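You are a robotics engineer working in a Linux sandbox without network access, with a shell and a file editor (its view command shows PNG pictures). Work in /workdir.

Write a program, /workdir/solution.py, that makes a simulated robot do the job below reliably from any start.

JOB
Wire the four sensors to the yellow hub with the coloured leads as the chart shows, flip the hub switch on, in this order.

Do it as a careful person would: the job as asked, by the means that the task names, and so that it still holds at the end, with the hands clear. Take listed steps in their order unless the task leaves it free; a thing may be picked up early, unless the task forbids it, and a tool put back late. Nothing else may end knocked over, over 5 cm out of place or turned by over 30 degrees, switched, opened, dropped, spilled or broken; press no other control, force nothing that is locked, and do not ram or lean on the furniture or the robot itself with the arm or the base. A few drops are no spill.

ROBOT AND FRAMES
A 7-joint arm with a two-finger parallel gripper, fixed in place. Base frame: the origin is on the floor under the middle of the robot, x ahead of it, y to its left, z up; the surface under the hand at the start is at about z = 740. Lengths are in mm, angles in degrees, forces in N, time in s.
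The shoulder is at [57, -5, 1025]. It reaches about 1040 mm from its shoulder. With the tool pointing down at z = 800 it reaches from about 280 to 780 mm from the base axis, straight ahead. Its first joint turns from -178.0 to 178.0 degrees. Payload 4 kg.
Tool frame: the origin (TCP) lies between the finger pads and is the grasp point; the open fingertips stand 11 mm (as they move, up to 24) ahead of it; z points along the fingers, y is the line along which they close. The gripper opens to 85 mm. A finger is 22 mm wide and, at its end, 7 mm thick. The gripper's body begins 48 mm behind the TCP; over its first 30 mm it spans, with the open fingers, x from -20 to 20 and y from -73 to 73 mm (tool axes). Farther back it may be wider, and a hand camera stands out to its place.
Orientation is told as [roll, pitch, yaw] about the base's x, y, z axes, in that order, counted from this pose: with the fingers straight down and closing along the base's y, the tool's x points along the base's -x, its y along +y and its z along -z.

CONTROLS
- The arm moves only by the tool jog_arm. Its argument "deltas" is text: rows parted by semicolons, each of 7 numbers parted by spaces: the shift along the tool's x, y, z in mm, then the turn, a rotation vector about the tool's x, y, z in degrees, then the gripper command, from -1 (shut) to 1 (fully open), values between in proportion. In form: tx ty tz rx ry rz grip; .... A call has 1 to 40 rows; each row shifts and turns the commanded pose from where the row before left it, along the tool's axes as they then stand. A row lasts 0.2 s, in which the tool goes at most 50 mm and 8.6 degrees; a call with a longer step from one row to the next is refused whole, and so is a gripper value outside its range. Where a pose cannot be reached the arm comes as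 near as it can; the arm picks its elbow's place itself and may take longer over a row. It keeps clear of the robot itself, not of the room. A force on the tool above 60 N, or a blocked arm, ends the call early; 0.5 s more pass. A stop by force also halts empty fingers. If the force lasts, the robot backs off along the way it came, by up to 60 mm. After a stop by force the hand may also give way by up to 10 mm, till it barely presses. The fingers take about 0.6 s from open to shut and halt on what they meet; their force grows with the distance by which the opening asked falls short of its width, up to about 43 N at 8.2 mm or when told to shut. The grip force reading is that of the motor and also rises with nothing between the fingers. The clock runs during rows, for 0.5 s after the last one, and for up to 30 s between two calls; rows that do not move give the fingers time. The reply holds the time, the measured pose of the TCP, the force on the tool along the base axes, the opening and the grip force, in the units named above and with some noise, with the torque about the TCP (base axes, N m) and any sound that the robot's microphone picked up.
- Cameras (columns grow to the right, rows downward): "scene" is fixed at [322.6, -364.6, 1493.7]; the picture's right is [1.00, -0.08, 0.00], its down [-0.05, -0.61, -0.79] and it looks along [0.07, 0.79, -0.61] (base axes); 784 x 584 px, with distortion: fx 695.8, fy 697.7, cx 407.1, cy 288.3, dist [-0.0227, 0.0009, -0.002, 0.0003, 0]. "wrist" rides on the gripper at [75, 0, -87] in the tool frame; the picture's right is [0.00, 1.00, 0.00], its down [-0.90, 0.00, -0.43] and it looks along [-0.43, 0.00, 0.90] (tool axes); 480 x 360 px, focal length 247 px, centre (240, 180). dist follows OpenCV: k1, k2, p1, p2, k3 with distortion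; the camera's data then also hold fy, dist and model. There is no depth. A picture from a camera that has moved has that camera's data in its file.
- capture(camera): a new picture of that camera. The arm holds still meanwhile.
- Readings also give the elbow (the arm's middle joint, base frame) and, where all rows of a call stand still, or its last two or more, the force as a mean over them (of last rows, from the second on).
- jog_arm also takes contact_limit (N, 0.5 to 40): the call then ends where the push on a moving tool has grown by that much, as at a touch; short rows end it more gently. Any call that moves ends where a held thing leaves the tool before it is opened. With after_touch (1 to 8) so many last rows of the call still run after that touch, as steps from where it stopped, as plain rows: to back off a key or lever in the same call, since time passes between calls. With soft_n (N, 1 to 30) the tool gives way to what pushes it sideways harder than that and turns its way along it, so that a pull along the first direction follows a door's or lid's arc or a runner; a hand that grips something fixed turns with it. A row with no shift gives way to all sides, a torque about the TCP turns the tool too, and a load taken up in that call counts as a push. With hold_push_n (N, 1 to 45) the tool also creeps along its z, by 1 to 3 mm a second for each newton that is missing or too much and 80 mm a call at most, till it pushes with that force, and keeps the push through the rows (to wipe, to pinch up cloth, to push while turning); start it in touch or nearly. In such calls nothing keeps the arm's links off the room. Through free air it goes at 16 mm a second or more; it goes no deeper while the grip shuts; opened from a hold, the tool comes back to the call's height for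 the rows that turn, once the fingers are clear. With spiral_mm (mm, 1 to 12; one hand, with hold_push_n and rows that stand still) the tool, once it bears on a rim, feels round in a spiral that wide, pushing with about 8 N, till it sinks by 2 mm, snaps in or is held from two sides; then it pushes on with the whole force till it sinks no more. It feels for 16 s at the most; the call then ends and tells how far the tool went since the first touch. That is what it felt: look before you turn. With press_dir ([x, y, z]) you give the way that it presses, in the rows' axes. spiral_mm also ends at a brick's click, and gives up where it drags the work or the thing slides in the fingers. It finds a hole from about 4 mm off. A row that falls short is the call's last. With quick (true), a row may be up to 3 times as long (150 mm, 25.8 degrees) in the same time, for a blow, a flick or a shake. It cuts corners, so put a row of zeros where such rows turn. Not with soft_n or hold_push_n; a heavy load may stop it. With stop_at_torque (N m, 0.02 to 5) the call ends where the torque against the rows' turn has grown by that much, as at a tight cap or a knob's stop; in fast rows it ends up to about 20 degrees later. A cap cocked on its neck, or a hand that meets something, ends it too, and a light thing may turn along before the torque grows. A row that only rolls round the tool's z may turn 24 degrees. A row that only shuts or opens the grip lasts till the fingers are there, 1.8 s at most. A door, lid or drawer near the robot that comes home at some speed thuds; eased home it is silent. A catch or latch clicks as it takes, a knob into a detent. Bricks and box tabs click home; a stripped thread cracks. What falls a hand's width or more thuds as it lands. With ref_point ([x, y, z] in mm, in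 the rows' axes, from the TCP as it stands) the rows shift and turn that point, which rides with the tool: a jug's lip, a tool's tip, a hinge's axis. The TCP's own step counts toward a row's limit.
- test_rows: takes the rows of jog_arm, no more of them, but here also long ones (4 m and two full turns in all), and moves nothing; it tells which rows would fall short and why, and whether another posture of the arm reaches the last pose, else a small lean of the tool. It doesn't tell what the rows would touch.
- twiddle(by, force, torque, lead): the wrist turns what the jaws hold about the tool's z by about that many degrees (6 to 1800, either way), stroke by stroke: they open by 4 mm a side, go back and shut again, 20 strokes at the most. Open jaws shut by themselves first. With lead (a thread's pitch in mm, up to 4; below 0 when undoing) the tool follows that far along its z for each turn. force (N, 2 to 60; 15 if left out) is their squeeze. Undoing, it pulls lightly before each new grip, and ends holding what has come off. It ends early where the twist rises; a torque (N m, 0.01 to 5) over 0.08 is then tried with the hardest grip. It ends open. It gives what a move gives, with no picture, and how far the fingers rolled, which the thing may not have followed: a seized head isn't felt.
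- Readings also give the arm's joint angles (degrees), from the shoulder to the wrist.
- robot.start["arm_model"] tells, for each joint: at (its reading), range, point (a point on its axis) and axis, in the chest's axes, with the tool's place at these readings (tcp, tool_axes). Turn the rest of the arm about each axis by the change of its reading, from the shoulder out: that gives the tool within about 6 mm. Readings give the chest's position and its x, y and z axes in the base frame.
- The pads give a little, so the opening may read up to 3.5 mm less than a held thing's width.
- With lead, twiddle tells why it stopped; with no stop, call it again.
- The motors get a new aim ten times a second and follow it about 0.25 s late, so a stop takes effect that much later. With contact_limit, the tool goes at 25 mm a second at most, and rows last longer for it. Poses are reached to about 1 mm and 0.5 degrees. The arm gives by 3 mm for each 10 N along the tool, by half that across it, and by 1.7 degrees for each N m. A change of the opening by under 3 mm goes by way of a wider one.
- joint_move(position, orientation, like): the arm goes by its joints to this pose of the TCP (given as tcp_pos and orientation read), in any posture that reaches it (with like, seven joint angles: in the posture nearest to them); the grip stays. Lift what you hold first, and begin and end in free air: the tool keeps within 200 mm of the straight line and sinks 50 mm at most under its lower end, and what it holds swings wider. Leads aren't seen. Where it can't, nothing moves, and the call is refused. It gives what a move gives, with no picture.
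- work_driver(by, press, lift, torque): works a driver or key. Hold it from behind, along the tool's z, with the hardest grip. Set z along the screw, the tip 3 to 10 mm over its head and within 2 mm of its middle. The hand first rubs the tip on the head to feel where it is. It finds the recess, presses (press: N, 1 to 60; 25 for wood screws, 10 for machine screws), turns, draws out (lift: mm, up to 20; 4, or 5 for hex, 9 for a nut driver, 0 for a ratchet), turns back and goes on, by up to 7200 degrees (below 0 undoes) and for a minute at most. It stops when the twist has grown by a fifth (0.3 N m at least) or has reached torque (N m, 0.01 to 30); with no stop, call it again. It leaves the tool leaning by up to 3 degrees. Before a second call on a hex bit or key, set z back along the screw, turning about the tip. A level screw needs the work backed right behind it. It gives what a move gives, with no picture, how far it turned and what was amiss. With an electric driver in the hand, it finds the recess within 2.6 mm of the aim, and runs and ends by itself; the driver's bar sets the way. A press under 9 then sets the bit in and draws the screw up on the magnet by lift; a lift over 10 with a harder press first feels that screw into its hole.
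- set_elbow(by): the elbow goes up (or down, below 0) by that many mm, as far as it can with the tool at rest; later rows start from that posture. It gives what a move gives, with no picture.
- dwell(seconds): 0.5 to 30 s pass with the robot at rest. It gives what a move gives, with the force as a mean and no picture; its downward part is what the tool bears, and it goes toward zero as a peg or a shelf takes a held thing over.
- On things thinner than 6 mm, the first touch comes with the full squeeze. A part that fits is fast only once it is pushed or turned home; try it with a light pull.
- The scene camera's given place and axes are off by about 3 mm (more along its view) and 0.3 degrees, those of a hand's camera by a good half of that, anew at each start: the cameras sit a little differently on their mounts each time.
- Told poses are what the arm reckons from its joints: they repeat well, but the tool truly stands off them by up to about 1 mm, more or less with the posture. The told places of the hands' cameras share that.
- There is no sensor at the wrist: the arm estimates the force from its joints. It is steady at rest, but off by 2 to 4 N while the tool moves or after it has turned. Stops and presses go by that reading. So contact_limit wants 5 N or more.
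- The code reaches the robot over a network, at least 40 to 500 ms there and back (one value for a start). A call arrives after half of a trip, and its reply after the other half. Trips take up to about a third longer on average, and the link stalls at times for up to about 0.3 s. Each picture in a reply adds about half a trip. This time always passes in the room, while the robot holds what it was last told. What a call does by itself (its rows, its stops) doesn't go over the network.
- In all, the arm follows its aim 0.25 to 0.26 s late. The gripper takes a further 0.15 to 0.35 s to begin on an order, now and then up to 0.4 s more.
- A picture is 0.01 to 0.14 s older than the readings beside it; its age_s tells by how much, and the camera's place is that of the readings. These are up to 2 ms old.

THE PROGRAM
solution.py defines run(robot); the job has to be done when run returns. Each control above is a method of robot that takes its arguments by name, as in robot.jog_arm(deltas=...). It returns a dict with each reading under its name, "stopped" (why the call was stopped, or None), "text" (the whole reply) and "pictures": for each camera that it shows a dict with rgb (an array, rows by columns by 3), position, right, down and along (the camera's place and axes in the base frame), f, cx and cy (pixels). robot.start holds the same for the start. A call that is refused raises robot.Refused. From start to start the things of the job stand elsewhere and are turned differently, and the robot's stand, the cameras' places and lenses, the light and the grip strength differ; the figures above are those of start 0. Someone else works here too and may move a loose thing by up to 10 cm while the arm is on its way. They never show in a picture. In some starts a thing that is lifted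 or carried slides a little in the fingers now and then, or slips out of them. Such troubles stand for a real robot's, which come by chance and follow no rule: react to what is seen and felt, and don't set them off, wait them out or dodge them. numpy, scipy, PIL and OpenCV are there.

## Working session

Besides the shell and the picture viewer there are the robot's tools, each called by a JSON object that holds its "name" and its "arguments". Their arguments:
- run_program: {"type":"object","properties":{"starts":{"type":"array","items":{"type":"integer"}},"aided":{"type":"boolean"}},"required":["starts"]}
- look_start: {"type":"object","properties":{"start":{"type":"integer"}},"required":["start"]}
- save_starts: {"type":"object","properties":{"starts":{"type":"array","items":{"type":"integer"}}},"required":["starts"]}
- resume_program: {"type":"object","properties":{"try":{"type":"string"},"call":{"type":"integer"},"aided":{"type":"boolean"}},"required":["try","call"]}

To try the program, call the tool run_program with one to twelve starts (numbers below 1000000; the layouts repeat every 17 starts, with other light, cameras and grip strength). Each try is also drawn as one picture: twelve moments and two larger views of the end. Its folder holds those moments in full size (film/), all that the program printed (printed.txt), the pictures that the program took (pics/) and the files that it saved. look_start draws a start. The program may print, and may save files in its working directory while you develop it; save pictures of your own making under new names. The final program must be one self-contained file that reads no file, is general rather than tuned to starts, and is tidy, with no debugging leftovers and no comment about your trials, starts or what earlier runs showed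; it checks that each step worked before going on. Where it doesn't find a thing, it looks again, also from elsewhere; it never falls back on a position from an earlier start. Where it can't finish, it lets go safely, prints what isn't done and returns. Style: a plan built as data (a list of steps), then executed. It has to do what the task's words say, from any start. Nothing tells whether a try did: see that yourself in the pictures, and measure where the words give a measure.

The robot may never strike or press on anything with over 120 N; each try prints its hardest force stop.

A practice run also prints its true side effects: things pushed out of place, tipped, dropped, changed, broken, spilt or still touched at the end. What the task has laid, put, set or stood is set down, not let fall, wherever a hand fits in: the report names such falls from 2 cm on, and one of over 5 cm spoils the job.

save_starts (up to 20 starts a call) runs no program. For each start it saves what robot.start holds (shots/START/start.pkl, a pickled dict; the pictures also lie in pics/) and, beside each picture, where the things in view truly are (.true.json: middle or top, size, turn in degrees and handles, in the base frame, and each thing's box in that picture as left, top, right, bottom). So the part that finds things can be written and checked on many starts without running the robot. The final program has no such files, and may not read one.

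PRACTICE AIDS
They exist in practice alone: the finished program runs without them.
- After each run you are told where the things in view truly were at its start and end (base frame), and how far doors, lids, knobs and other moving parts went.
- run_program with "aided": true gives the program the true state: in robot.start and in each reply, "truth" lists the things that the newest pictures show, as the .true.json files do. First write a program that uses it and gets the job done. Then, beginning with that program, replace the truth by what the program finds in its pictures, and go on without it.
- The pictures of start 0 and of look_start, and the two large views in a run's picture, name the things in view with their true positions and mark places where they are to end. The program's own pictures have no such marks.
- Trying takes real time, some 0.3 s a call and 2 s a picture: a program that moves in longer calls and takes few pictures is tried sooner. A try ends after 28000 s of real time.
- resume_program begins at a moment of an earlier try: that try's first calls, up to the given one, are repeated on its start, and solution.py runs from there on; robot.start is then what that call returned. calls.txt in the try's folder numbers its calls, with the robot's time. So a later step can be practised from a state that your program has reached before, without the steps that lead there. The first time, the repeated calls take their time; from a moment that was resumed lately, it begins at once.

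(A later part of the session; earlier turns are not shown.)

```bash
cd /workdir; wc -l src/*.py; cat src/d_plan.py
```

```text
  161 src/a_head.py
   94 src/b_rig.py
   59 src/c_chart.py
  275 src/d_leads.py
  201 src/d_plan.py
  108 src/e_arm.py
  403 src/f_job.py
   86 src/z_debug.py
   22 src/zz_faults.py
 1409 total
# ---------------------------------------------------------------- choosing a grasp

# Ways to hold a plug: place along it, lean of the hand, height of the fingertips, price.
FIRM_HOLDS = [(-4, 0, 1.3, 0.0), (-8, 0, 1.3, 0.3), (-12, 0, 1.3, 0.9), (-5, 12, 1.1, 0.6), (-9, 12, 1.1, 1.0),
              (-4, 0, 4.6, 1.0), (-9, 0, 4.6, 1.3), (-4, 24, 0.8, 1.5)]
# These only serve to bring a plug to a better place.
TOWING_HOLDS = [(3, 0, 1.3, 2.5), (3, 0, 4.6, 3.0), (11, 0, 1.3, 2.7), (11, 0, 4.6, 3.2), (19, 0, 1.3, 3.2),
                (19, 0, 4.6, 3.7), (-19, 0, 1.3, 3.0), (-17, 24, 0.8, 3.4), (-29, 0, 1.3, 3.2), (-27, 24, 0.8, 3.6),
                (-44, 0, 0.6, 4.0), (-44, 20, 0.5, 4.5), (-60, 0, 0.6, 5.0), (-60, 20, 0.5, 6.0), (-85, 0, 0.6, 8.0)]
# Ways to straddle it: opening, sideways shift, turn of the hand against the plug, price.
STRADDLES = [(28, 0, 0, 0.0), (21, 0, 0, 0.3), (21, -2, 0, 0.6), (21, 2, 0, 0.6),
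             (31, 0, 20, 3.0), (41, 0, 35, 3.8), (52, 0, 50, 5.0)]
CABLE_FROM = -35  # holds behind this place are on the bare cable
SIDESTEP_Z = 2 * PLUG_RADIUS + 2.0


@dataclass
class Grasp:
    plug: Plug
    hand: Pose
    opening: float
    back: float
    firm: bool
    sidestep: float
    doubt: float
    cost: float

    @property
    def cornered(self):
        """Whether the plug can only be towed, from so near the rig that each further lead will make it harder."""
        return not self.firm and self.plug.at[0] > LANE_X and not self.doubt

    def way_down(self):
        """With a sidestep, the hand comes down beside a hanging cable and pushes it away over the plug."""
        up, aside = -self.hand.axes[:, 2], self.sidestep * self.hand.axes[:, 1]
        over = (SIDESTEP_Z - 1.0) * up / up[2]
        return [self.hand.shifted(by) for by in (55 * up + aside, *np.linspace(over + aside, over, 4), 0 * up)]


def grasp_pose(plug, lean, back, floor, aside=0.0, skew=0.0):
    """The hand round a plug, turned by `skew` toward the rig, with the closed fingertips `floor` above the table."""
    yaw = wrap(plug.yaw + 180 * plug.reversed)
    axes = tool_axes(yaw - np.sign(yaw) * skew, lean if plug.reversed else np.clip(lean + plug.pitch, -20, 28))
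    point = plug.pose.outward(vec(back, aside, 0))
    sink = (point[2] - floor - 11 * abs(axes[2, 0])) / -axes[2, 2]
    return Pose(point - (fingertip(2 * PLUG_RADIUS) - sink) * axes[:, 2], axes)


def room_for_hand(hand, opening, solids):
    boxes = hand_boxes(opening) + [PALM_BOX, CAMERA_BOX, WRIST_BOX]
    return gap_to_boxes(hand.inward(solids), boxes).min(initial=50.0)


def cable_in_jaws(hand, opening, floor, cables):
    """How many points of cable the fingers would land on or enclose, with the sidestep that makes this least."""
    x, y, _ = hand.inward(cables).T
    height = cables[:, 2]
    weight = ramp(11 - np.abs(x), -2.0, 1.0) * (ramp(height, 4.0, 8.0) + 0.01 if floor > 2 * CABLE_RADIUS else 1.0)
    y, height, weight = (each[weight > 0] for each in (y, height, weight))
    hanging = ramp(height, SIDESTEP_Z - 1, SIDESTEP_Z + 4)
    sidesteps = np.arange(-45, 46, 3)[:, None]
    edge = opening / 2 + 8
    caught = weight * ((1 - hanging) * ramp(edge - np.abs(y), -2.0, 1.0)
                       + 0.3 * hanging * ramp(edge - np.abs(y - sidesteps), -7.0, 0.0))
    caught = caught.sum(1) + 0.25 * np.abs(sidesteps[:, 0])
    return caught.min(), sidesteps[caught.argmin(), 0]


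def plan_grasp(plug, bench, failed, times_moved=0):
    """The best way to take a plug, or None if the rig or other plugs leave the hand no room.

    The more often the plug has been moved in vain, the more a firm hold is preferred.
    """
    solids = bench.solids(plug)
    solids = solids[np.linalg.norm((solids - plug.at)[:, :2], axis=1) < 130]
    cables, own = bench.cables_near(plug)
    failed_here = [other for other in failed if np.linalg.norm(other.plug.at - plug.at) < 10]
    grasps = []
    for hold in FIRM_HOLDS + TOWING_HOLDS:
        back, lean, floor, price = hold
        bend = own[np.abs(own[:, 0] - back) < 6, 1]
        if back > CABLE_FROM:
            aside, floor = 0.0, max(floor, plug.pose.outward(back * X)[2] - PLUG_RADIUS + 0.5)
        elif len(bend):
            aside = np.median(bend)
        else:
            continue
        for opening, shift, skew, extra in STRADDLES:
            hand = grasp_pose(plug, lean, back, floor, aside + shift, skew)
            caught, sidestep = cable_in_jaws(hand, opening, floor, cables)
            doubt = sum(3.0 if np.linalg.norm(hand.at - other.hand.at) < 6 else 1.0 for other in failed_here)
            firm = hold in FIRM_HOLDS and not (plug.reversed or skew) and abs(plug.pitch) < 20
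            delay = 0.0 if firm else 2.0 * max(times_moved - 1, 0)
            cost = price + extra + 0.5 * caught * bench.cable_per_point + doubt + delay
            grasps.append(Grasp(plug, hand, opening, back, firm, sidestep, doubt, cost))
    best = None
    for grasp in sorted(grasps, key=lambda each: each.cost):
        if best and grasp.cost >= best.cost:
            break
        room = min(room_for_hand(hand, grasp.opening, solids) for hand in grasp.way_down()[1:])
        grasp.cost += 0.3 * max(5 - room, 0)
        if room > 1.5 and not (best and best.cost < grasp.cost):
            best = grasp
    return best


# ---------------------------------------------------------------- choosing the order

PARKING_PRICE = 2.5


def hindrance(place, socket, other_end):
    """What it adds to the cost of taking a plug at `place` that a lead hangs from `socket` to `other_end`."""
    out = max(SEATED_X - PLUG_HALF - place[0], 0.0)
    aside = abs(place[1] - SOCKETS[socket] - (SOCKETS[other_end] - SOCKETS[socket]) * 0.12 * (out / 90) ** 1.8)
    under_cable = np.interp(aside, (16, 26 + 0.2 * out), (1, 0))
    under_plug = np.interp(aside, (50, 62), (1, 0))
    return (under_cable * np.interp(place[0], (-175, -140, -95, -80, -60), (5.0, 1.0, 0.8, 1.5, 4.0))
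            + under_plug * np.interp(place[0], (-90, -75, -55), (0.0, 0.8, 4.0)))


def hindrance_of_leads(place, hanging):
    """The hindrance of all leads that hang from the sockets in `hanging`, {socket: colour}."""
    other_ends = {a: b for a in hanging for b in hanging if a != b and hanging[a] == hanging[b]}
    return sum(hindrance(place, socket, other_ends.get(socket, socket)) for socket in hanging)


def entanglement(place, socket, hanging):
    """The cost of taking a plug from `place` to `socket` out of the loops that hanging leads lay over its cable."""
    cost = 0.0
    for colour in COLOURS:
        ends = sorted(SOCKETS[each] for each in hanging if hanging[each] == colour)
        if len(ends) == 2 and ends[0] - 10 < place[1] < ends[1] + 10:
            cost += np.interp(max(ends[0] - SOCKETS[socket], SOCKETS[socket] - ends[1]), (0, 40, 120), (0.0, 1.0, 4.0))
    return cost


def assign_sockets(plugs, open_sockets):
    """{socket: plug}, such that the two ends of a lead need not cross."""
    assigned = {}
    for colour in COLOURS:
        ends = sorted((plug for plug in plugs if plug.colour == colour), key=lambda plug: plug.at[1])
        sockets = sorted((socket for socket in open_sockets if open_sockets[socket] == colour), key=SOCKETS.get)
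        if len(ends) == 1:
            sockets.sort(key=lambda socket: abs(SOCKETS[socket] - ends[0].at[1]))
        assigned.update(zip(sockets, ends))
    return assigned


def choose_move(bench, wiring, seated, failed):
    """The next grasp and its socket, and the same for the plugs that should first be laid in a better place.

    Of all orders it takes the one in which seated leads least hinder the taking of the remaining plugs.
    """
    plugs = assign_sockets([plug for plug in bench.plugs if bench.has_cable(plug)],
                           {socket: wiring[socket] for socket in wiring if socket not in seated})

    def hanging(done):
        return {socket: wiring[socket] for socket in (*seated, *done)}

    def burden(socket, done):
        return hindrance_of_leads(plugs[socket].at, hanging(done))

    def drag(socket, done):
        place, first_end = plugs[socket].at, wiring[socket] not in hanging(done).values()
        return first_end * abs(place[1] - SOCKETS[socket]) / 300 + entanglement(place, socket, hanging(done))

    @lru_cache(maxsize=None)
    def cost_of_rest(done):
        return min((min(burden(socket, done), burden(socket, ()) + PARKING_PRICE) + drag(socket, done)
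                    + cost_of_rest(done | {socket}) for socket in plugs if socket not in done), default=0.0)

    grasps = {socket: plan_grasp(plug, bench, failed) for socket, plug in plugs.items()}
    costs = {socket: grasp.cost + drag(socket, ()) + cost_of_rest(frozenset([socket]))
             for socket, grasp in grasps.items() if grasp}
    if not costs:
        return None
    first = min(costs, key=costs.get)
    return grasps[first], first, [(grasps[socket], socket) for socket in costs if socket != first and (
        grasps[socket].cornered or burden(socket, [first]) > burden(socket, ()) + PARKING_PRICE)]


def parking_place(plug, socket, bench, wiring):
    """A free place to lay `plug` on its way to `socket`, clear of the leads that hang or will hang from the rig."""
    others = np.vstack([bench.leads[colour] for colour in COLOURS if colour != plug.colour] + [bench.solids(plug)])
    clutter = cKDTree(others[others[:, 2] < SIDESTEP_Z + 6, :2])
    leads = {each: colour for each, colour in wiring.items() if colour != plug.colour or each in bench.seated}
    way = sorted((plug.at[1], SOCKETS[socket]))
    axes = heading(np.sign(plug.yaw) * np.interp(abs(plug.yaw), (0, 20, 110, 130), (0, 20, 45, 70)))
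    span = grid((-30, -15, 0, 15), [0], [0]) @ axes.T

    def cost(place):
        room = clutter.query((place + span)[:, :2], 6)[0][:, -1].min()
        distance = np.linalg.norm(place - plug.at)
        detour = abs(place[1] - np.clip(place[1], *way))
        return (0.25 * max(28 - room, 0) + hindrance_of_leads(place, leads)
                + distance / 80 + detour / 50 + 0.1 * max(30 - distance, 0))

    return Pose(min(grid((-100, -115, -130, -150), np.arange(-240, 241, 10), [PLUG_RADIUS]), key=cost), axes)
```

```bash
cd /workdir; cat src/f_job.py
```

```text
# ---------------------------------------------------------------- the job

def lookouts(x, y, z, lean=0.0):
    """Three poses round a place, far enough apart to tell heights."""
    return [hand_at(x + dx * z, y + dy * z, z, 0, lean) for dx, dy in ((-0.14, 0.44), (0.14, 0), (-0.14, -0.44))]


def flight_path(held, start, goal, height, lean):
    """Hand poses that take a held plug across at `height`; leaning back lets a cable slide off its tail."""
    def hand(plug, z, more_lean=0.0):
        level = plug.shifted((z - plug.at[2]) * Z) @ held.inverse()
        return Pose(level.at, level.axes @ heading(0, more_lean))

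    def in_lane(plug):
        return plug.shifted(min(LANE_X - plug.at[0], 0) * X)

    return [hand(start, (CARRY_Z + height) / 2), hand(in_lane(start), height, lean), hand(in_lane(goal), height, lean),
            hand(in_lane(goal), CARRY_Z), goal @ held.inverse()]


CLEAR_Z, CARRY_Z, LANE_X = 125.0, SOCKET_Z + 2.0, -95.0
FLIGHTS = [(120, 30), (150, -15), (170, 35)]  # heights and leans with which to cross the hanging leads
REST = hand_at(-180, 0, 300)
SURVEY = [hand_at(*pose) for pose in ((-130, 0, 200, 0, 25), (-90, -150, 110, 0, 25), (-80, -207, 80),
                                      (-90, -60, 110, -35, 10), (-80, 0, 80), (-90, 60, 110, 35, 10),
                                      (-80, 207, 80), (-90, 150, 110, 0, 25))]
CHART_VIEWS = [(REST, "scene"),
               *((hand_at(x, y, z, 0, 28), "wrist") for x, z in ((0, 360), (20, 320)) for y in (-20, -100, 60)),
               *((REST.shifted(y * Y), "scene") for y in (-120, 120))]
OVERVIEW = lookouts(-160, 0, 275)
SEARCHES = [OVERVIEW, lookouts(-110, 200, 170), lookouts(-110, 0, 170), lookouts(-110, -200, 170),
            lookouts(-220, -110, 250, -20), lookouts(-220, 110, 250, -20)]
MAX_PARKINGS, MAX_PRESSINGS = 8, 4


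@dataclass
class Job:
    arm: Arm
    wiring: dict = field(default_factory=dict)  # socket: colour, as the chart shows
    seated: dict = field(default_factory=dict)  # socket: colour, as far as it is done
    failed: list = field(default_factory=list)  # grasps that came to nothing since a plug was last seated
    moved: list = field(default_factory=list)  # colours of the plugs laid elsewhere since then
    pressed: list = field(default_factory=list)  # sockets whose plugs were pushed in again
    parkings: int = 0
    knob_yaw: float = KNOB_OFF

    def go_to_rest(self):
        """Brings the empty hand to its resting place, and the arm back to its working posture if it has drifted."""
        arm = self.arm
        arm.opening = FULL_OPENING
        arm.move(REST)
        if np.abs(arm.joints - arm.posture).max() > 12 and arm.pose.at[2] > 2 * CLEAR_Z:
            arm.take_posture(REST)

    # -- looking

    def lead_view(self):
        return LeadView(self.arm.view(), self.arm.pose, self.arm.width)

    def scan(self, poses):
        """Looks at the bench from each pose, the nearest end first."""
        arm = self.arm
        if np.linalg.norm(poses[-1].at - arm.pose.at) < np.linalg.norm(poses[0].at - arm.pose.at):
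            poses = poses[::-1]
        arm.opening = FULL_OPENING
        views = []
        for pose in poses:
            arm.move(pose)
            views.append(self.lead_view())
        return Bench(views, self.seated)

    def locate_rig(self):
        arm = self.arm
        arm.frame = BASE
        frame = find_rig(arm.view("scene")) or find_rig(arm.view())
        start = np.degrees(np.arctan2(arm.pose.at[1], arm.pose.at[0]))
        for bearing in start + vec(0, 30, 60, -30, -60):
            if frame is None and arm.take_posture(Pose(np.zeros(3), heading(bearing)) @ hand_at(470, 0, 1120)):
                frame = find_rig(arm.view()) or find_rig(arm.view("scene"))
        if frame is None:
            raise Trouble("the hub is not in sight")
        arm.frame = frame
        if not any(arm.take_posture(REST.shifted(by)) for by in (0 * Z, 80 * Z, 80 * Z - 80 * Y, 80 * Z + 80 * Y)):
            raise Trouble("the arm cannot take its working posture")
        arm.reach(REST)
        closer = find_rig(View(arm.picture()))
        if closer is None:
            raise Trouble("the hub is not where it seemed to be")
        arm.frame = closer

    def feel_table(self, place):
        """The table's height under `place`, from a light touch of the fingertips."""
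        arm = self.arm
        arm.opening = 2 * PLUG_RADIUS
        level = hand_at(place[0], place[1], fingertip(arm.opening))
        arm.reach(level.shifted(100 * Z), level.shifted(22 * Z))
        arm.push(level.shifted(5 * Z), contact_limit=10)
        touched = not arm.push(level.shifted(-10 * Z), speed=4, contact_limit=7)
        height = arm.pose.at[2] - level.at[2]
        arm.reach(level.shifted(100 * Z))
        return height if touched else np.inf

    def measure_rig(self):
        arm = self.arm
        arm.opening = FULL_OPENING
        pictures = []
        for pose in SURVEY:
            arm.reach(pose)
            pictures.append(arm.picture())
        arm.frame, arm.mount = calibrate(pictures, arm.frame, 5.0)
        clutter = cKDTree(np.vstack([RIG_SKIN, *self.scan(OVERVIEW).leads.values()])[:, :2])
        heights = []
        for middle in (-90, 90, 0, 180):
            places = grid(np.arange(-170, -85, 10), middle + np.arange(-60, 61, 10), [0])
            heights.append(self.feel_table(places[clutter.query(places[:, :2], 4)[0][:, -1].argmax()]))
            low = sorted(heights)[:2]
            if len(low) == 2 and low[1] < low[0] + 1.2:
                arm.frame, arm.mount = calibrate(pictures, arm.frame.shifted(np.mean(low) * Z), 0.02)
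                return
        raise Trouble("the table's height could not be felt")

    def read_chart(self):
        """Looks at the chart from one place after another, until two readings agree."""
        readings = []
        self.go_to_rest()
        for pose, camera in CHART_VIEWS:
            self.arm.move(pose)
            wiring = read_wiring(self.arm.view(camera))
            if wiring and wiring in readings:
                self.wiring = {socket: colour for colour, ends in wiring.items() for socket in ends}
                print("The chart shows", ", ".join(f"{c}: {a} to {b}" for c, (a, b) in wiring.items()))
                return
            readings.append(wiring)
        raise Trouble("the chart could not be read")

    def look_into_sockets(self):
        """Strikes from the seated plugs those that have come out; gives how far each of the others stands out."""
        self.arm.opening = FULL_OPENING
        gaps = {}
        for y in (-207, -60, 60, 207):
            self.arm.reach(hand_at(-70, y, CLEAR_Z))
            seen = self.lead_view()
            for socket in [each for each in self.seated if abs(SOCKETS[each] - y) < 60]:
                ring = find_ring(seen.view, socket_place(socket), 4)
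                if ring is None or shows_seated(seen, socket, self.seated[socket]):
                    gaps[socket] = -collar_shift(seen.view, seated_pose(socket))
                else:
                    del self.seated[socket]
        return gaps

    # -- handling a plug

    def look_closely(self, plug):
        """Finds a plug again from close by and plans its grasp."""
        bench = self.scan(lookouts(min(plug.at[0], -50), plug.at[1], CLEAR_Z))
        near = 60 if plug.colour in self.seated.values() else 25
        found = [one for one in bench.plugs if one.colour == plug.colour and np.linalg.norm(one.at - plug.at) < near]
        if not found:
            raise Trouble(f"the {plug.colour} plug is not where it was seen")
        grasp = plan_grasp(found[0], bench, self.failed, self.moved.count(plug.colour))
        if grasp is None:
            raise Trouble(f"the {plug.colour} plug is hemmed in")
        return grasp

    def close_on(self, grasp, pose):
        """Shuts the fingers on the plug expected at `pose`; gives its pose in the hand and how far ahead it lay."""
        arm = self.arm
        arm.grip(0.0)
        if not (12.0 if grasp.back > -15 else 1.0) < arm.width < 15.2:
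            raise Trouble(f"the fingers closed to {arm.width} mm, not on the {grasp.plug.colour} plug alone")
        held = arm.pose.inverse() @ pose
        along = held.axes[:, 0] * (1, 0, 1) / np.linalg.norm(held.axes[::2, 0])
        across = -np.sign(along[0]) * Y
        held = Pose(held.at * (1, 0, 1), np.column_stack([along, across, np.cross(along, across)]))
        shift = collar_shift(arm.view(), arm.pose @ held) if grasp.firm else 0.0
        return held.shifted(shift * along), shift

    def take(self, grasp):
        """Grips a plug where it lies; gives the plug's pose in the hand."""
        arm, plug = self.arm, grasp.plug
        above, *way_down = grasp.way_down()
        arm.opening = grasp.opening
        arm.reach(above.shifted(-45 * above.axes[:, 2]), above)
        if not (grasp.doubt or grasp.back < CABLE_FROM or still_there(self.lead_view(), plug)):
            raise Trouble(f"the {plug.colour} plug is no longer seen under the hand")
        if not arm.move(*way_down, contact_limit=12):
            raise Trouble(f"the fingers met something beside the {plug.colour} plug")
        held, shift = self.close_on(grasp, plug.pose)
        if not -2.5 < shift < 4.5:
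            pose = arm.pose @ held
            arm.grip(21.0)
            arm.move(arm.target.shifted(shift * heading(plug.yaw)[:, 0]), contact_limit=8)
            held, _ = self.close_on(grasp, pose)
        return held

    def check_hold(self, width):
        if self.arm.width < 0.6 * width:
            raise Trouble("the plug slipped out of the fingers")

    def carry(self, held, goal):
        """Brings the held plug to `goal`, and turns back if another lead that it has caught comes taut."""
        arm = self.arm
        width = arm.width
        start = arm.pose @ held
        pin = start.outward(PLUG_HALF * X)
        under_plug = any(abs(SOCKETS[socket] - pin[1]) < 18 for socket in self.seated)
        drawn = start.shifted(min((SEATED_X - PLUG_HALF if under_plug else FACE_X) - 12 - pin[0], 0) * X + 4 * Z)
        lifted = drawn.shifted((CARRY_Z - drawn.at[2]) * Z)
        arm.move(start.shifted(4 * Z) @ held.inverse(), drawn @ held.inverse(), contact_limit=10)
        low, high = sorted((start.at[1], goal.at[1]))
        crossing = any(low - 30 < SOCKETS[socket] < high + 30 for socket in self.seated)
        paths = [flight_path(held, lifted, goal, height, min(lean, arm.spare_lean))
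                 for height, lean in (FLIGHTS if crossing else [(CARRY_Z, 0), *FLIGHTS])]
        for path in paths:
            arrived = arm.move(*path, contact_limit=7)
            self.check_hold(width)
            if arrived:
                return
        arm.move(*paths[-1][1::-1], lifted @ held.inverse(), contact_limit=10)
        raise Trouble("the lead is held back on the way to its place")

    def insert(self, held, socket):
        """Pushes the held plug home, feeling for the hole if it must; True once the plug has snapped in."""
        arm = self.arm
        if abs(collar_shift(arm.view(), arm.pose @ held)) > 7:
            return False
        home = seated_pose(socket) @ held.inverse()
        before = home.shifted(-(PIN_LENGTH + 4) * X)
        arm.push(before, contact_limit=8)
        arm.push(home.shifted(10 * X), speed=5, contact_limit=18)
        if "snap" not in arm.sounds:
            arm.move(before.shifted(-3 * X), speed=15)
            self.check_hold(2 * PLUG_RADIUS)
            arm.feel_for_hole(X)
        arm.push(arm.pose)
        if arm.sounds.rfind("snap") > arm.sounds.rfind("pop"):
            return True
        arm.move(before.shifted(-10 * X), speed=15)
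        self.check_hold(2 * PLUG_RADIUS)
        return False

    def press_home(self, socket, gap):
        """Grips a plug that stands `gap` out of its socket and pushes it in to its stop."""
        arm = self.arm
        plug = Plug(self.seated[socket], seated_pose(socket).at - min(gap, 8) * X, 0.0)
        hand = grasp_pose(plug, 0, -4, SOCKET_Z - PLUG_RADIUS)
        arm.opening = 28.0
        arm.reach(hand.shifted((CLEAR_Z - hand.at[2]) * Z))
        if arm.move(hand, contact_limit=8):
            arm.grip(0.0)
            arm.push(hand.shifted(15 * X), speed=5, contact_limit=18)
            arm.push(arm.pose)
        self.let_go()
        self.pressed.append(socket)

    def lay_down(self, held, place):
        self.carry(held, place.shifted((SOCKET_Z - place.at[2]) * Z))
        self.arm.move(place.shifted(0.5 * Z) @ held.inverse(), contact_limit=8)
        self.let_go()

    def let_go(self):
        """Opens the fingers a little and draws the hand out along them."""
        arm = self.arm
        if arm.opening < 21:
            arm.grip(max(25.0, arm.width + 8))
        here = arm.pose
        if here.at[2] < CLEAR_Z - 5:
            arm.move(here.shifted(here.axes[:, 2] * (CLEAR_Z - here.at[2]) / here.axes[2, 2]), speed=100)

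    def make_safe(self):
        """Sets down a plug that the fingers still hold in the air, and lets go."""
        arm = self.arm
        tip = arm.pose.outward(fingertip(2 * PLUG_RADIUS) * Z)
        if arm.opening == 0 and arm.width > 1.0 and tip[0] < FACE_X and tip[2] > 12:
            away = arm.pose.shifted(min(-105 - tip[0], 0) * X)
            arm.move(away, speed=30)
            arm.move(away.shifted((2 - tip[2]) * Z), contact_limit=8)
        self.let_go()

    def handle_plug(self, bench, grasp, socket, lay_aside):
        """Takes a plug and seats it in `socket`, or, if told to or without a firm hold, lays it in a better place."""
        try:
            grasp = self.look_closely(grasp.plug)
            held = self.take(grasp)
        except Trouble:
            self.failed.append(grasp)
            raise
        plug = grasp.plug
        if grasp.firm and not lay_aside:
            self.carry(held, seated_pose(socket).shifted(-25 * X))
            if self.insert(held, socket):
                self.seated[socket] = plug.colour
                self.failed, self.moved = [], []
                self.let_go()
                return
            print(f"The {plug.colour} plug did not snap into {socket}; it is laid down for a new grip.")
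            plug = replace(plug, at=vec(-80, SOCKETS[socket], PLUG_RADIUS), yaw=0.0)
        self.moved.append(plug.colour)
        self.lay_down(held, parking_place(plug, socket, bench, self.wiring))

    def find_move(self):
        """Looks from one place after another until a plug can be taken; after failures it begins elsewhere."""
        if "pop" in self.arm.sounds:
            self.look_into_sockets()
        self.arm.sounds = ""
        self.go_to_rest()
        first = len(self.failed) // 2 % len(SEARCHES)
        for poses in SEARCHES[first:] + SEARCHES[:first]:
            bench = self.scan(poses)
            move = choose_move(bench, self.wiring, self.seated, self.failed)
            if move:
                return bench, move
        raise Trouble("no loose plug that can be taken is in sight")

    def seat_plugs(self, count):
        """Works until `count` plugs are seated."""
        for _ in range(4):
            if len(self.seated) < count:
                bench, (grasp, socket, in_the_way) = self.find_move()
                lay_aside = bool(in_the_way) and self.parkings < MAX_PARKINGS
                if lay_aside:
                    self.parkings += 1
                    grasp, socket = in_the_way[0]
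                self.handle_plug(bench, grasp, socket, lay_aside)
        if len(self.seated) < count:
            raise Trouble("no plug went home")

    def check_wiring(self):
        self.seat_plugs(len(self.wiring))
        gaps = self.look_into_sockets()
        if self.seated != self.wiring:
            raise Trouble("there is no plug in " + ", ".join(self.wiring.keys() - self.seated.keys()))
        for socket, gap in gaps.items():
            if gap > 3.2 and self.pressed.count(socket) < 2 and len(self.pressed) < MAX_PRESSINGS:
                self.press_home(socket, gap)
                raise Trouble(f"the plug in {socket} stood out by {gap:.0f} mm and was pushed in again")

    # -- the switch

    def switch_on(self):
        """Turns the knob from where it stands to its stop, then looks at the power lamp."""
        arm = self.arm
        self.go_to_rest()
        height = KNOB_TOP - 13 + fingertip(KNOB_WIDTH)
        start, halfway, on = (hand_at(0, 0, height, yaw) for yaw in np.linspace(self.knob_yaw, KNOB_ON, 3))
        arm.opening = 44.0
        arm.reach(start.shifted(50 * Z), start.shifted(25 * Z))
        if arm.move(start, contact_limit=12):
            arm.grip(0.0)
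            if abs(arm.width - KNOB_WIDTH) < 4:
                arm.push(halfway, on)
                self.knob_yaw = np.degrees(np.arctan2(*-arm.pose.axes[1::-1, 0]))
            arm.grip(44.0)
        arm.move(arm.pose.shifted(25 * Z), speed=60)
        if self.knob_yaw > KNOB_ON + 6:
            raise Trouble("the knob did not turn all the way")
        arm.opening = FULL_OPENING
        arm.reach(hand_at(-15, 0, 160))
        if not lamp_is_lit(arm.view()):
            raise Trouble("the power lamp is not lit")

    def withdraw(self):
        self.make_safe()
        self.arm.move(REST)


@dataclass
class Step:
    title: str
    action: Callable
    arguments: tuple = ()
    tries: int = 3


PLAN = [Step("find the hub", Job.locate_rig),
        Step("measure the sockets and the table", Job.measure_rig),
        Step("read the chart", Job.read_chart),
        *(Step(f"seat plug {n} of 8", Job.seat_plugs, (n,), tries=8) for n in range(1, 9)),
        Step("check the wiring", Job.check_wiring, tries=8),
        Step("switch the hub on", Job.switch_on),
        Step("take the hand away", Job.withdraw)]


def carry_out(job, step):
    for _ in range(step.tries):
        try:
            step.action(job, *step.arguments)
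            return True
        except (Trouble, job.arm.robot.Refused, ValueError, cv2.error) as trouble:
            print(f"{step.title}: {trouble}")
            job.make_safe()
    return False


def run(robot):
    job = Job(Arm(robot))
    for number, step in enumerate(PLAN):
        if not carry_out(job, step):
            print("Not done:", "; ".join(left.title for left in PLAN[number:]))
            for socket in job.wiring.keys() - job.seated.keys():
                print(f"The {job.wiring[socket]} lead is not in {socket}.")
            return
    print("Done: the sensors are wired as the chart shows and the hub is switched on.")
```

```bash
cd /workdir; cat src/a_head.py src/e_arm.py; cat build.sh
```

```text
"""Wire four sensors to the yellow hub as the chart shows, then switch the hub on.

Lengths are in mm, angles in degrees. Most of the work is done in the rig's frame: its origin
is on the table under the hub switch, x points into the sockets, y to the left and z up.
"""
from dataclasses import dataclass, field, replace
from functools import lru_cache
from itertools import permutations
from typing import Callable

import cv2
import numpy as np
from scipy import ndimage
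from scipy.optimize import least_squares, minimize
from scipy.spatial import cKDTree
from scipy.spatial.transform import Rotation

X, Y, Z = np.eye(3)

# The rig. Boxes are given by two opposite corners.
TABLE_Z = 740.0
FACE_X, SOCKET_Z = -27.0, 46.0
SENSORS = {"LOW": 235.0, "MID": 180.0, "HIGH": -180.0, "TOP": -235.0}
PORTS = {str(n): 140.0 - 40.0 * n for n in range(1, 7)}
SOCKETS = {**SENSORS, **PORTS}
RING_RADIUS, HOLE_RADIUS = 9.0, 3.3
HUB_TOP, KNOB_TOP = 80.0, 102.0
KNOB_WIDTH, KNOB_OFF, KNOB_ON = 12.0, 45.0, -45.0
LAMP = (10.0, -75.0, 82.0)
RIG_BOXES = [((FACE_X, -124, 0), (31, 124, HUB_TOP)), ((-20, -20, HUB_TOP), (20, 20, KNOB_TOP)),
             ((18, -290, 0), (70, 290, 60))]
RIG_BOXES += [((FACE_X, y - 15, 27), (20, y + 15, 76)) for y in SENSORS.values()]

# The leads. Places along a plug count from its middle toward its pin.
COLOURS = ("yellow", "blue", "black", "orange")
PLUG_RADIUS, PLUG_HALF, COLLAR_AT, PIN_LENGTH = 7.0, 26.0, 7.0, 10.0
CABLE_RADIUS = 2.0
SEATED_X = FACE_X + PIN_LENGTH - PLUG_HALF

# The hand.
FULL_OPENING = 85.0
TOOL_DOWN = np.diag([-1.0, 1.0, -1.0])


class Trouble(Exception):
    """A step did not work."""


# ---------------------------------------------------------------- geometry

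def vec(*values):
    return np.array(values, float)


def wrap(angle):
    return (angle + 180.0) % 360.0 - 180.0


def heading(yaw, pitch=0.0):
    """Axes whose x points toward `yaw`, raised by `pitch`."""
    cy, sy, cp, sp = (f(np.radians(a)) for a in (yaw, pitch) for f in (np.cos, np.sin))
    return np.array([[cy * cp, -sy, -cy * sp], [sy * cp, cy, -sy * sp], [sp, 0.0, cp]])


def tool_axes(yaw=0.0, lean=0.0):
    """Fingers down and the camera looking toward `yaw`; `lean` tips the wrist back."""
    return heading(yaw, lean) @ TOOL_DOWN


def grid(xs, ys, zs):
    return np.stack(np.meshgrid(xs, ys, zs, indexing="ij"), -1).reshape(-1, 3).astype(float)


def corners(box):
    return grid(*zip(*box))


@dataclass
class Pose:
    at: np.ndarray
    axes: np.ndarray

    def outward(self, points):
        return np.asarray(points) @ self.axes.T + self.at

    def inward(self, points):
        return (np.asarray(points) - self.at) @ self.axes

    def inverse(self):
        return Pose(-self.at @ self.axes, self.axes.T)

    def shifted(self, by):
        return Pose(self.at + by, self.axes)

    def __matmul__(self, other):
        return Pose(self.outward(other.at), self.axes @ other.axes)


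BASE = Pose(np.zeros(3), np.eye(3))


def hand_at(x, y, z, yaw=0.0, lean=0.0):
    return Pose(vec(x, y, z), tool_axes(yaw, lean))


def socket_place(name):
    return vec(FACE_X, SOCKETS[name], SOCKET_Z)


class View:
    """A picture with its camera, placed in a given frame and corrected for its mount."""

    def __init__(self, picture, frame=BASE, mount=BASE):
        told = Pose(np.array(picture["position"], float),
                    np.column_stack([picture[key] for key in ("right", "down", "along")]))
        self.camera = frame.inverse() @ told @ mount
        self.rgb = picture["rgb"]
        self.focal = vec(picture["f"], picture.get("fy", picture["f"]))
        self.centre = vec(picture["cx"], picture["cy"]) - 0.5
        self.radial = np.asarray(picture.get("dist", (0.0, 0.0)))[:2]

    def project(self, points):
        local = self.camera.inward(points)
        flat = local[..., :2] / np.maximum(local[..., 2:], 1.0)
        if self.radial.any():
            flat = flat * self._swell(flat)
        return flat * self.focal + self.centre

    def _swell(self, flat):
        r2 = np.minimum((flat ** 2).sum(-1, keepdims=True), 2.0)
        return 1.0 + self.radial[0] * r2 + self.radial[1] * r2 ** 2

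    def rays(self, pixels):
        flat = (np.asarray(pixels, float) - self.centre) / self.focal
        flat = flat / self._swell(flat)
        return np.concatenate([flat, np.ones_like(flat[..., :1])], -1) @ self.camera.axes.T

    def at_height(self, pixels, z):
        rays = self.rays(pixels)
        return self.camera.at + rays * ((z - self.camera.at[2]) / rays[..., 2])[..., None]

    def sample(self, image, points):
        """The values of `image` where a list or table of points appears; zero outside it."""
        pixels = self.project(points).astype(np.float32)
        table = pixels if pixels.ndim == 3 else pixels[None]
        values = cv2.remap(image, table, None, cv2.INTER_LINEAR)
        return values if pixels.ndim == 3 else values[0]


def ramp(values, low, high):
    return np.clip((values - low) / (high - low), 0.0, 1.0).astype(np.float32)


def polish(score, start, steps):
    """Climbs `score` from `start`; gives the best arguments and their score."""
    simplex = np.vstack([start, start + np.diag(steps)])
    best = minimize(lambda v: -score(v), start, method="Nelder-Mead",
                    options={"initial_simplex": simplex, "xatol": 0.05, "fatol": 1e-4, "maxfev": 300})
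    return best.x, -best.fun


# ---------------------------------------------------------------- the arm

class Arm:
    """Moves the hand through poses given in `frame`, and keeps track of the commanded pose."""

    def __init__(self, robot):
        self.robot = robot
        self.reply = robot.start
        self.frame = self.mount = BASE
        self.aim = self._measured()
        self.opening = min(robot.start["width"], FULL_OPENING)
        self.posture = self.joints
        self.sounds = ""

    def _measured(self):
        turn = Rotation.from_euler("xyz", self.reply["orientation"], degrees=True)
        return Pose(vec(*self.reply["tcp_pos"]), turn.as_matrix() @ TOOL_DOWN)

    @property
    def pose(self):
        return self.frame.inverse() @ self._measured()

    @property
    def target(self):
        return self.frame.inverse() @ self.aim

    @property
    def width(self):
        return self.reply["width"]

    @property
    def joints(self):
        return vec(*self.reply["joint angles"])

    @property
    def spare_lean(self):
        """How much farther the hand may lean back before the wrist comes straight and could flip over."""
        return max(abs(self.joints[5]) - 22.0, 0.0) / 1.8

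    def picture(self, camera="wrist"):
        return self.robot.capture(camera=camera)["pictures"][camera]

    def view(self, camera="wrist"):
        return View(self.picture(camera), self.frame, self.mount if camera == "wrist" else BASE)

    def jog(self, rows, **options):
        """Runs rows of shifts and turns; False if they were cut short."""
        grip = 2.0 * self.opening / FULL_OPENING - 1.0
        for first in range(0, len(rows), 40):
            text = ";".join(" ".join(f"{v:.4f}" for v in (*row, grip)) for row in rows[first:first + 40])
            self.reply = self.robot.jog_arm(deltas=text, **options)
            self.sounds += f" {self.reply.get('heard') or ''}"
            if self.reply["stopped"]:
                self.aim = self._measured()
                return False
        return True

    def push(self, *poses, speed=200.0, **options):
        """Leads the commanded pose along straight lines, whether or not the hand can follow."""
        rows = []
        for pose in poses:
            step = self.target.inverse() @ pose
            turn = Rotation.from_matrix(step.axes).as_rotvec(degrees=True)
            count = int(max(np.linalg.norm(step.at) / (0.2 * speed), np.linalg.norm(turn) / 8.0)) + 1
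            rows += [(*Rotation.from_rotvec(-turn * i / count, degrees=True).apply(step.at / count), *turn / count)
                     for i in range(count)]
            self.aim = self.frame @ pose
        return self.jog(rows + [np.zeros(6)], **options)

    def move(self, *poses, **options):
        """Goes through free air; True if the hand arrived."""
        self.push(*poses, **options)
        if not self._near(self.target, 1.2, 0.6):
            self.jog([np.zeros(6)])
            self.aim = self._measured()
        return self._near(poses[-1], 3.0, 2.0)

    def _near(self, pose, distance, angle):
        miss = pose.inverse() @ self.pose
        return np.linalg.norm(miss.at) < distance and np.degrees(Rotation.from_matrix(miss.axes).magnitude()) < angle

    def reach(self, *poses, **options):
        if not (self.move(*poses, **options) or self._near(poses[-1], 10.0, 5.0) and self.move(poses[-1], **options)):
            raise Trouble("the hand did not get where it was sent")

    def feel_for_hole(self, direction):
        """Presses along `direction` and feels round in a spiral for a place where the held thing sinks in."""
        self.jog([np.zeros(6)] * 5, hold_push_n=24, spiral_mm=7, press_dir=(direction @ self.target.axes).tolist())
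        self.aim = self._measured()

    def grip(self, opening):
        self.opening = opening
        self.jog([np.zeros(6)] * 2)

    def take_posture(self, pose):
        """Goes to `pose` with the elbow out and the wrist flipped, which leaves the last joint mid-range."""
        goal = self.frame @ pose
        bearing = np.degrees(np.arctan2(goal.at[1], goal.at[0]))
        angles = Rotation.from_matrix(goal.axes @ TOOL_DOWN).as_euler("xyz", degrees=True)
        try:
            self.reply = self.robot.joint_move(position=goal.at.tolist(), orientation=angles.tolist(),
                                               like=[float(bearing) - 30, 30, -60, 90, -150, -85, -35])
        except self.robot.Refused:
            return False
        self.aim, self.posture = self._measured(), self.joints
        return self._near(pose, 5.0, 3.0)


#!/bin/bash
cd /workdir; cat src/a_head.py src/b_rig.py src/c_chart.py src/d_leads.py src/d_plan.py src/e_arm.py src/f_job.py > lib.py
if [ "$1" = clean ]; then cp lib.py solution.py; else cat lib.py src/z_debug.py > solution.py; fi
python3 -c "import lib"
```

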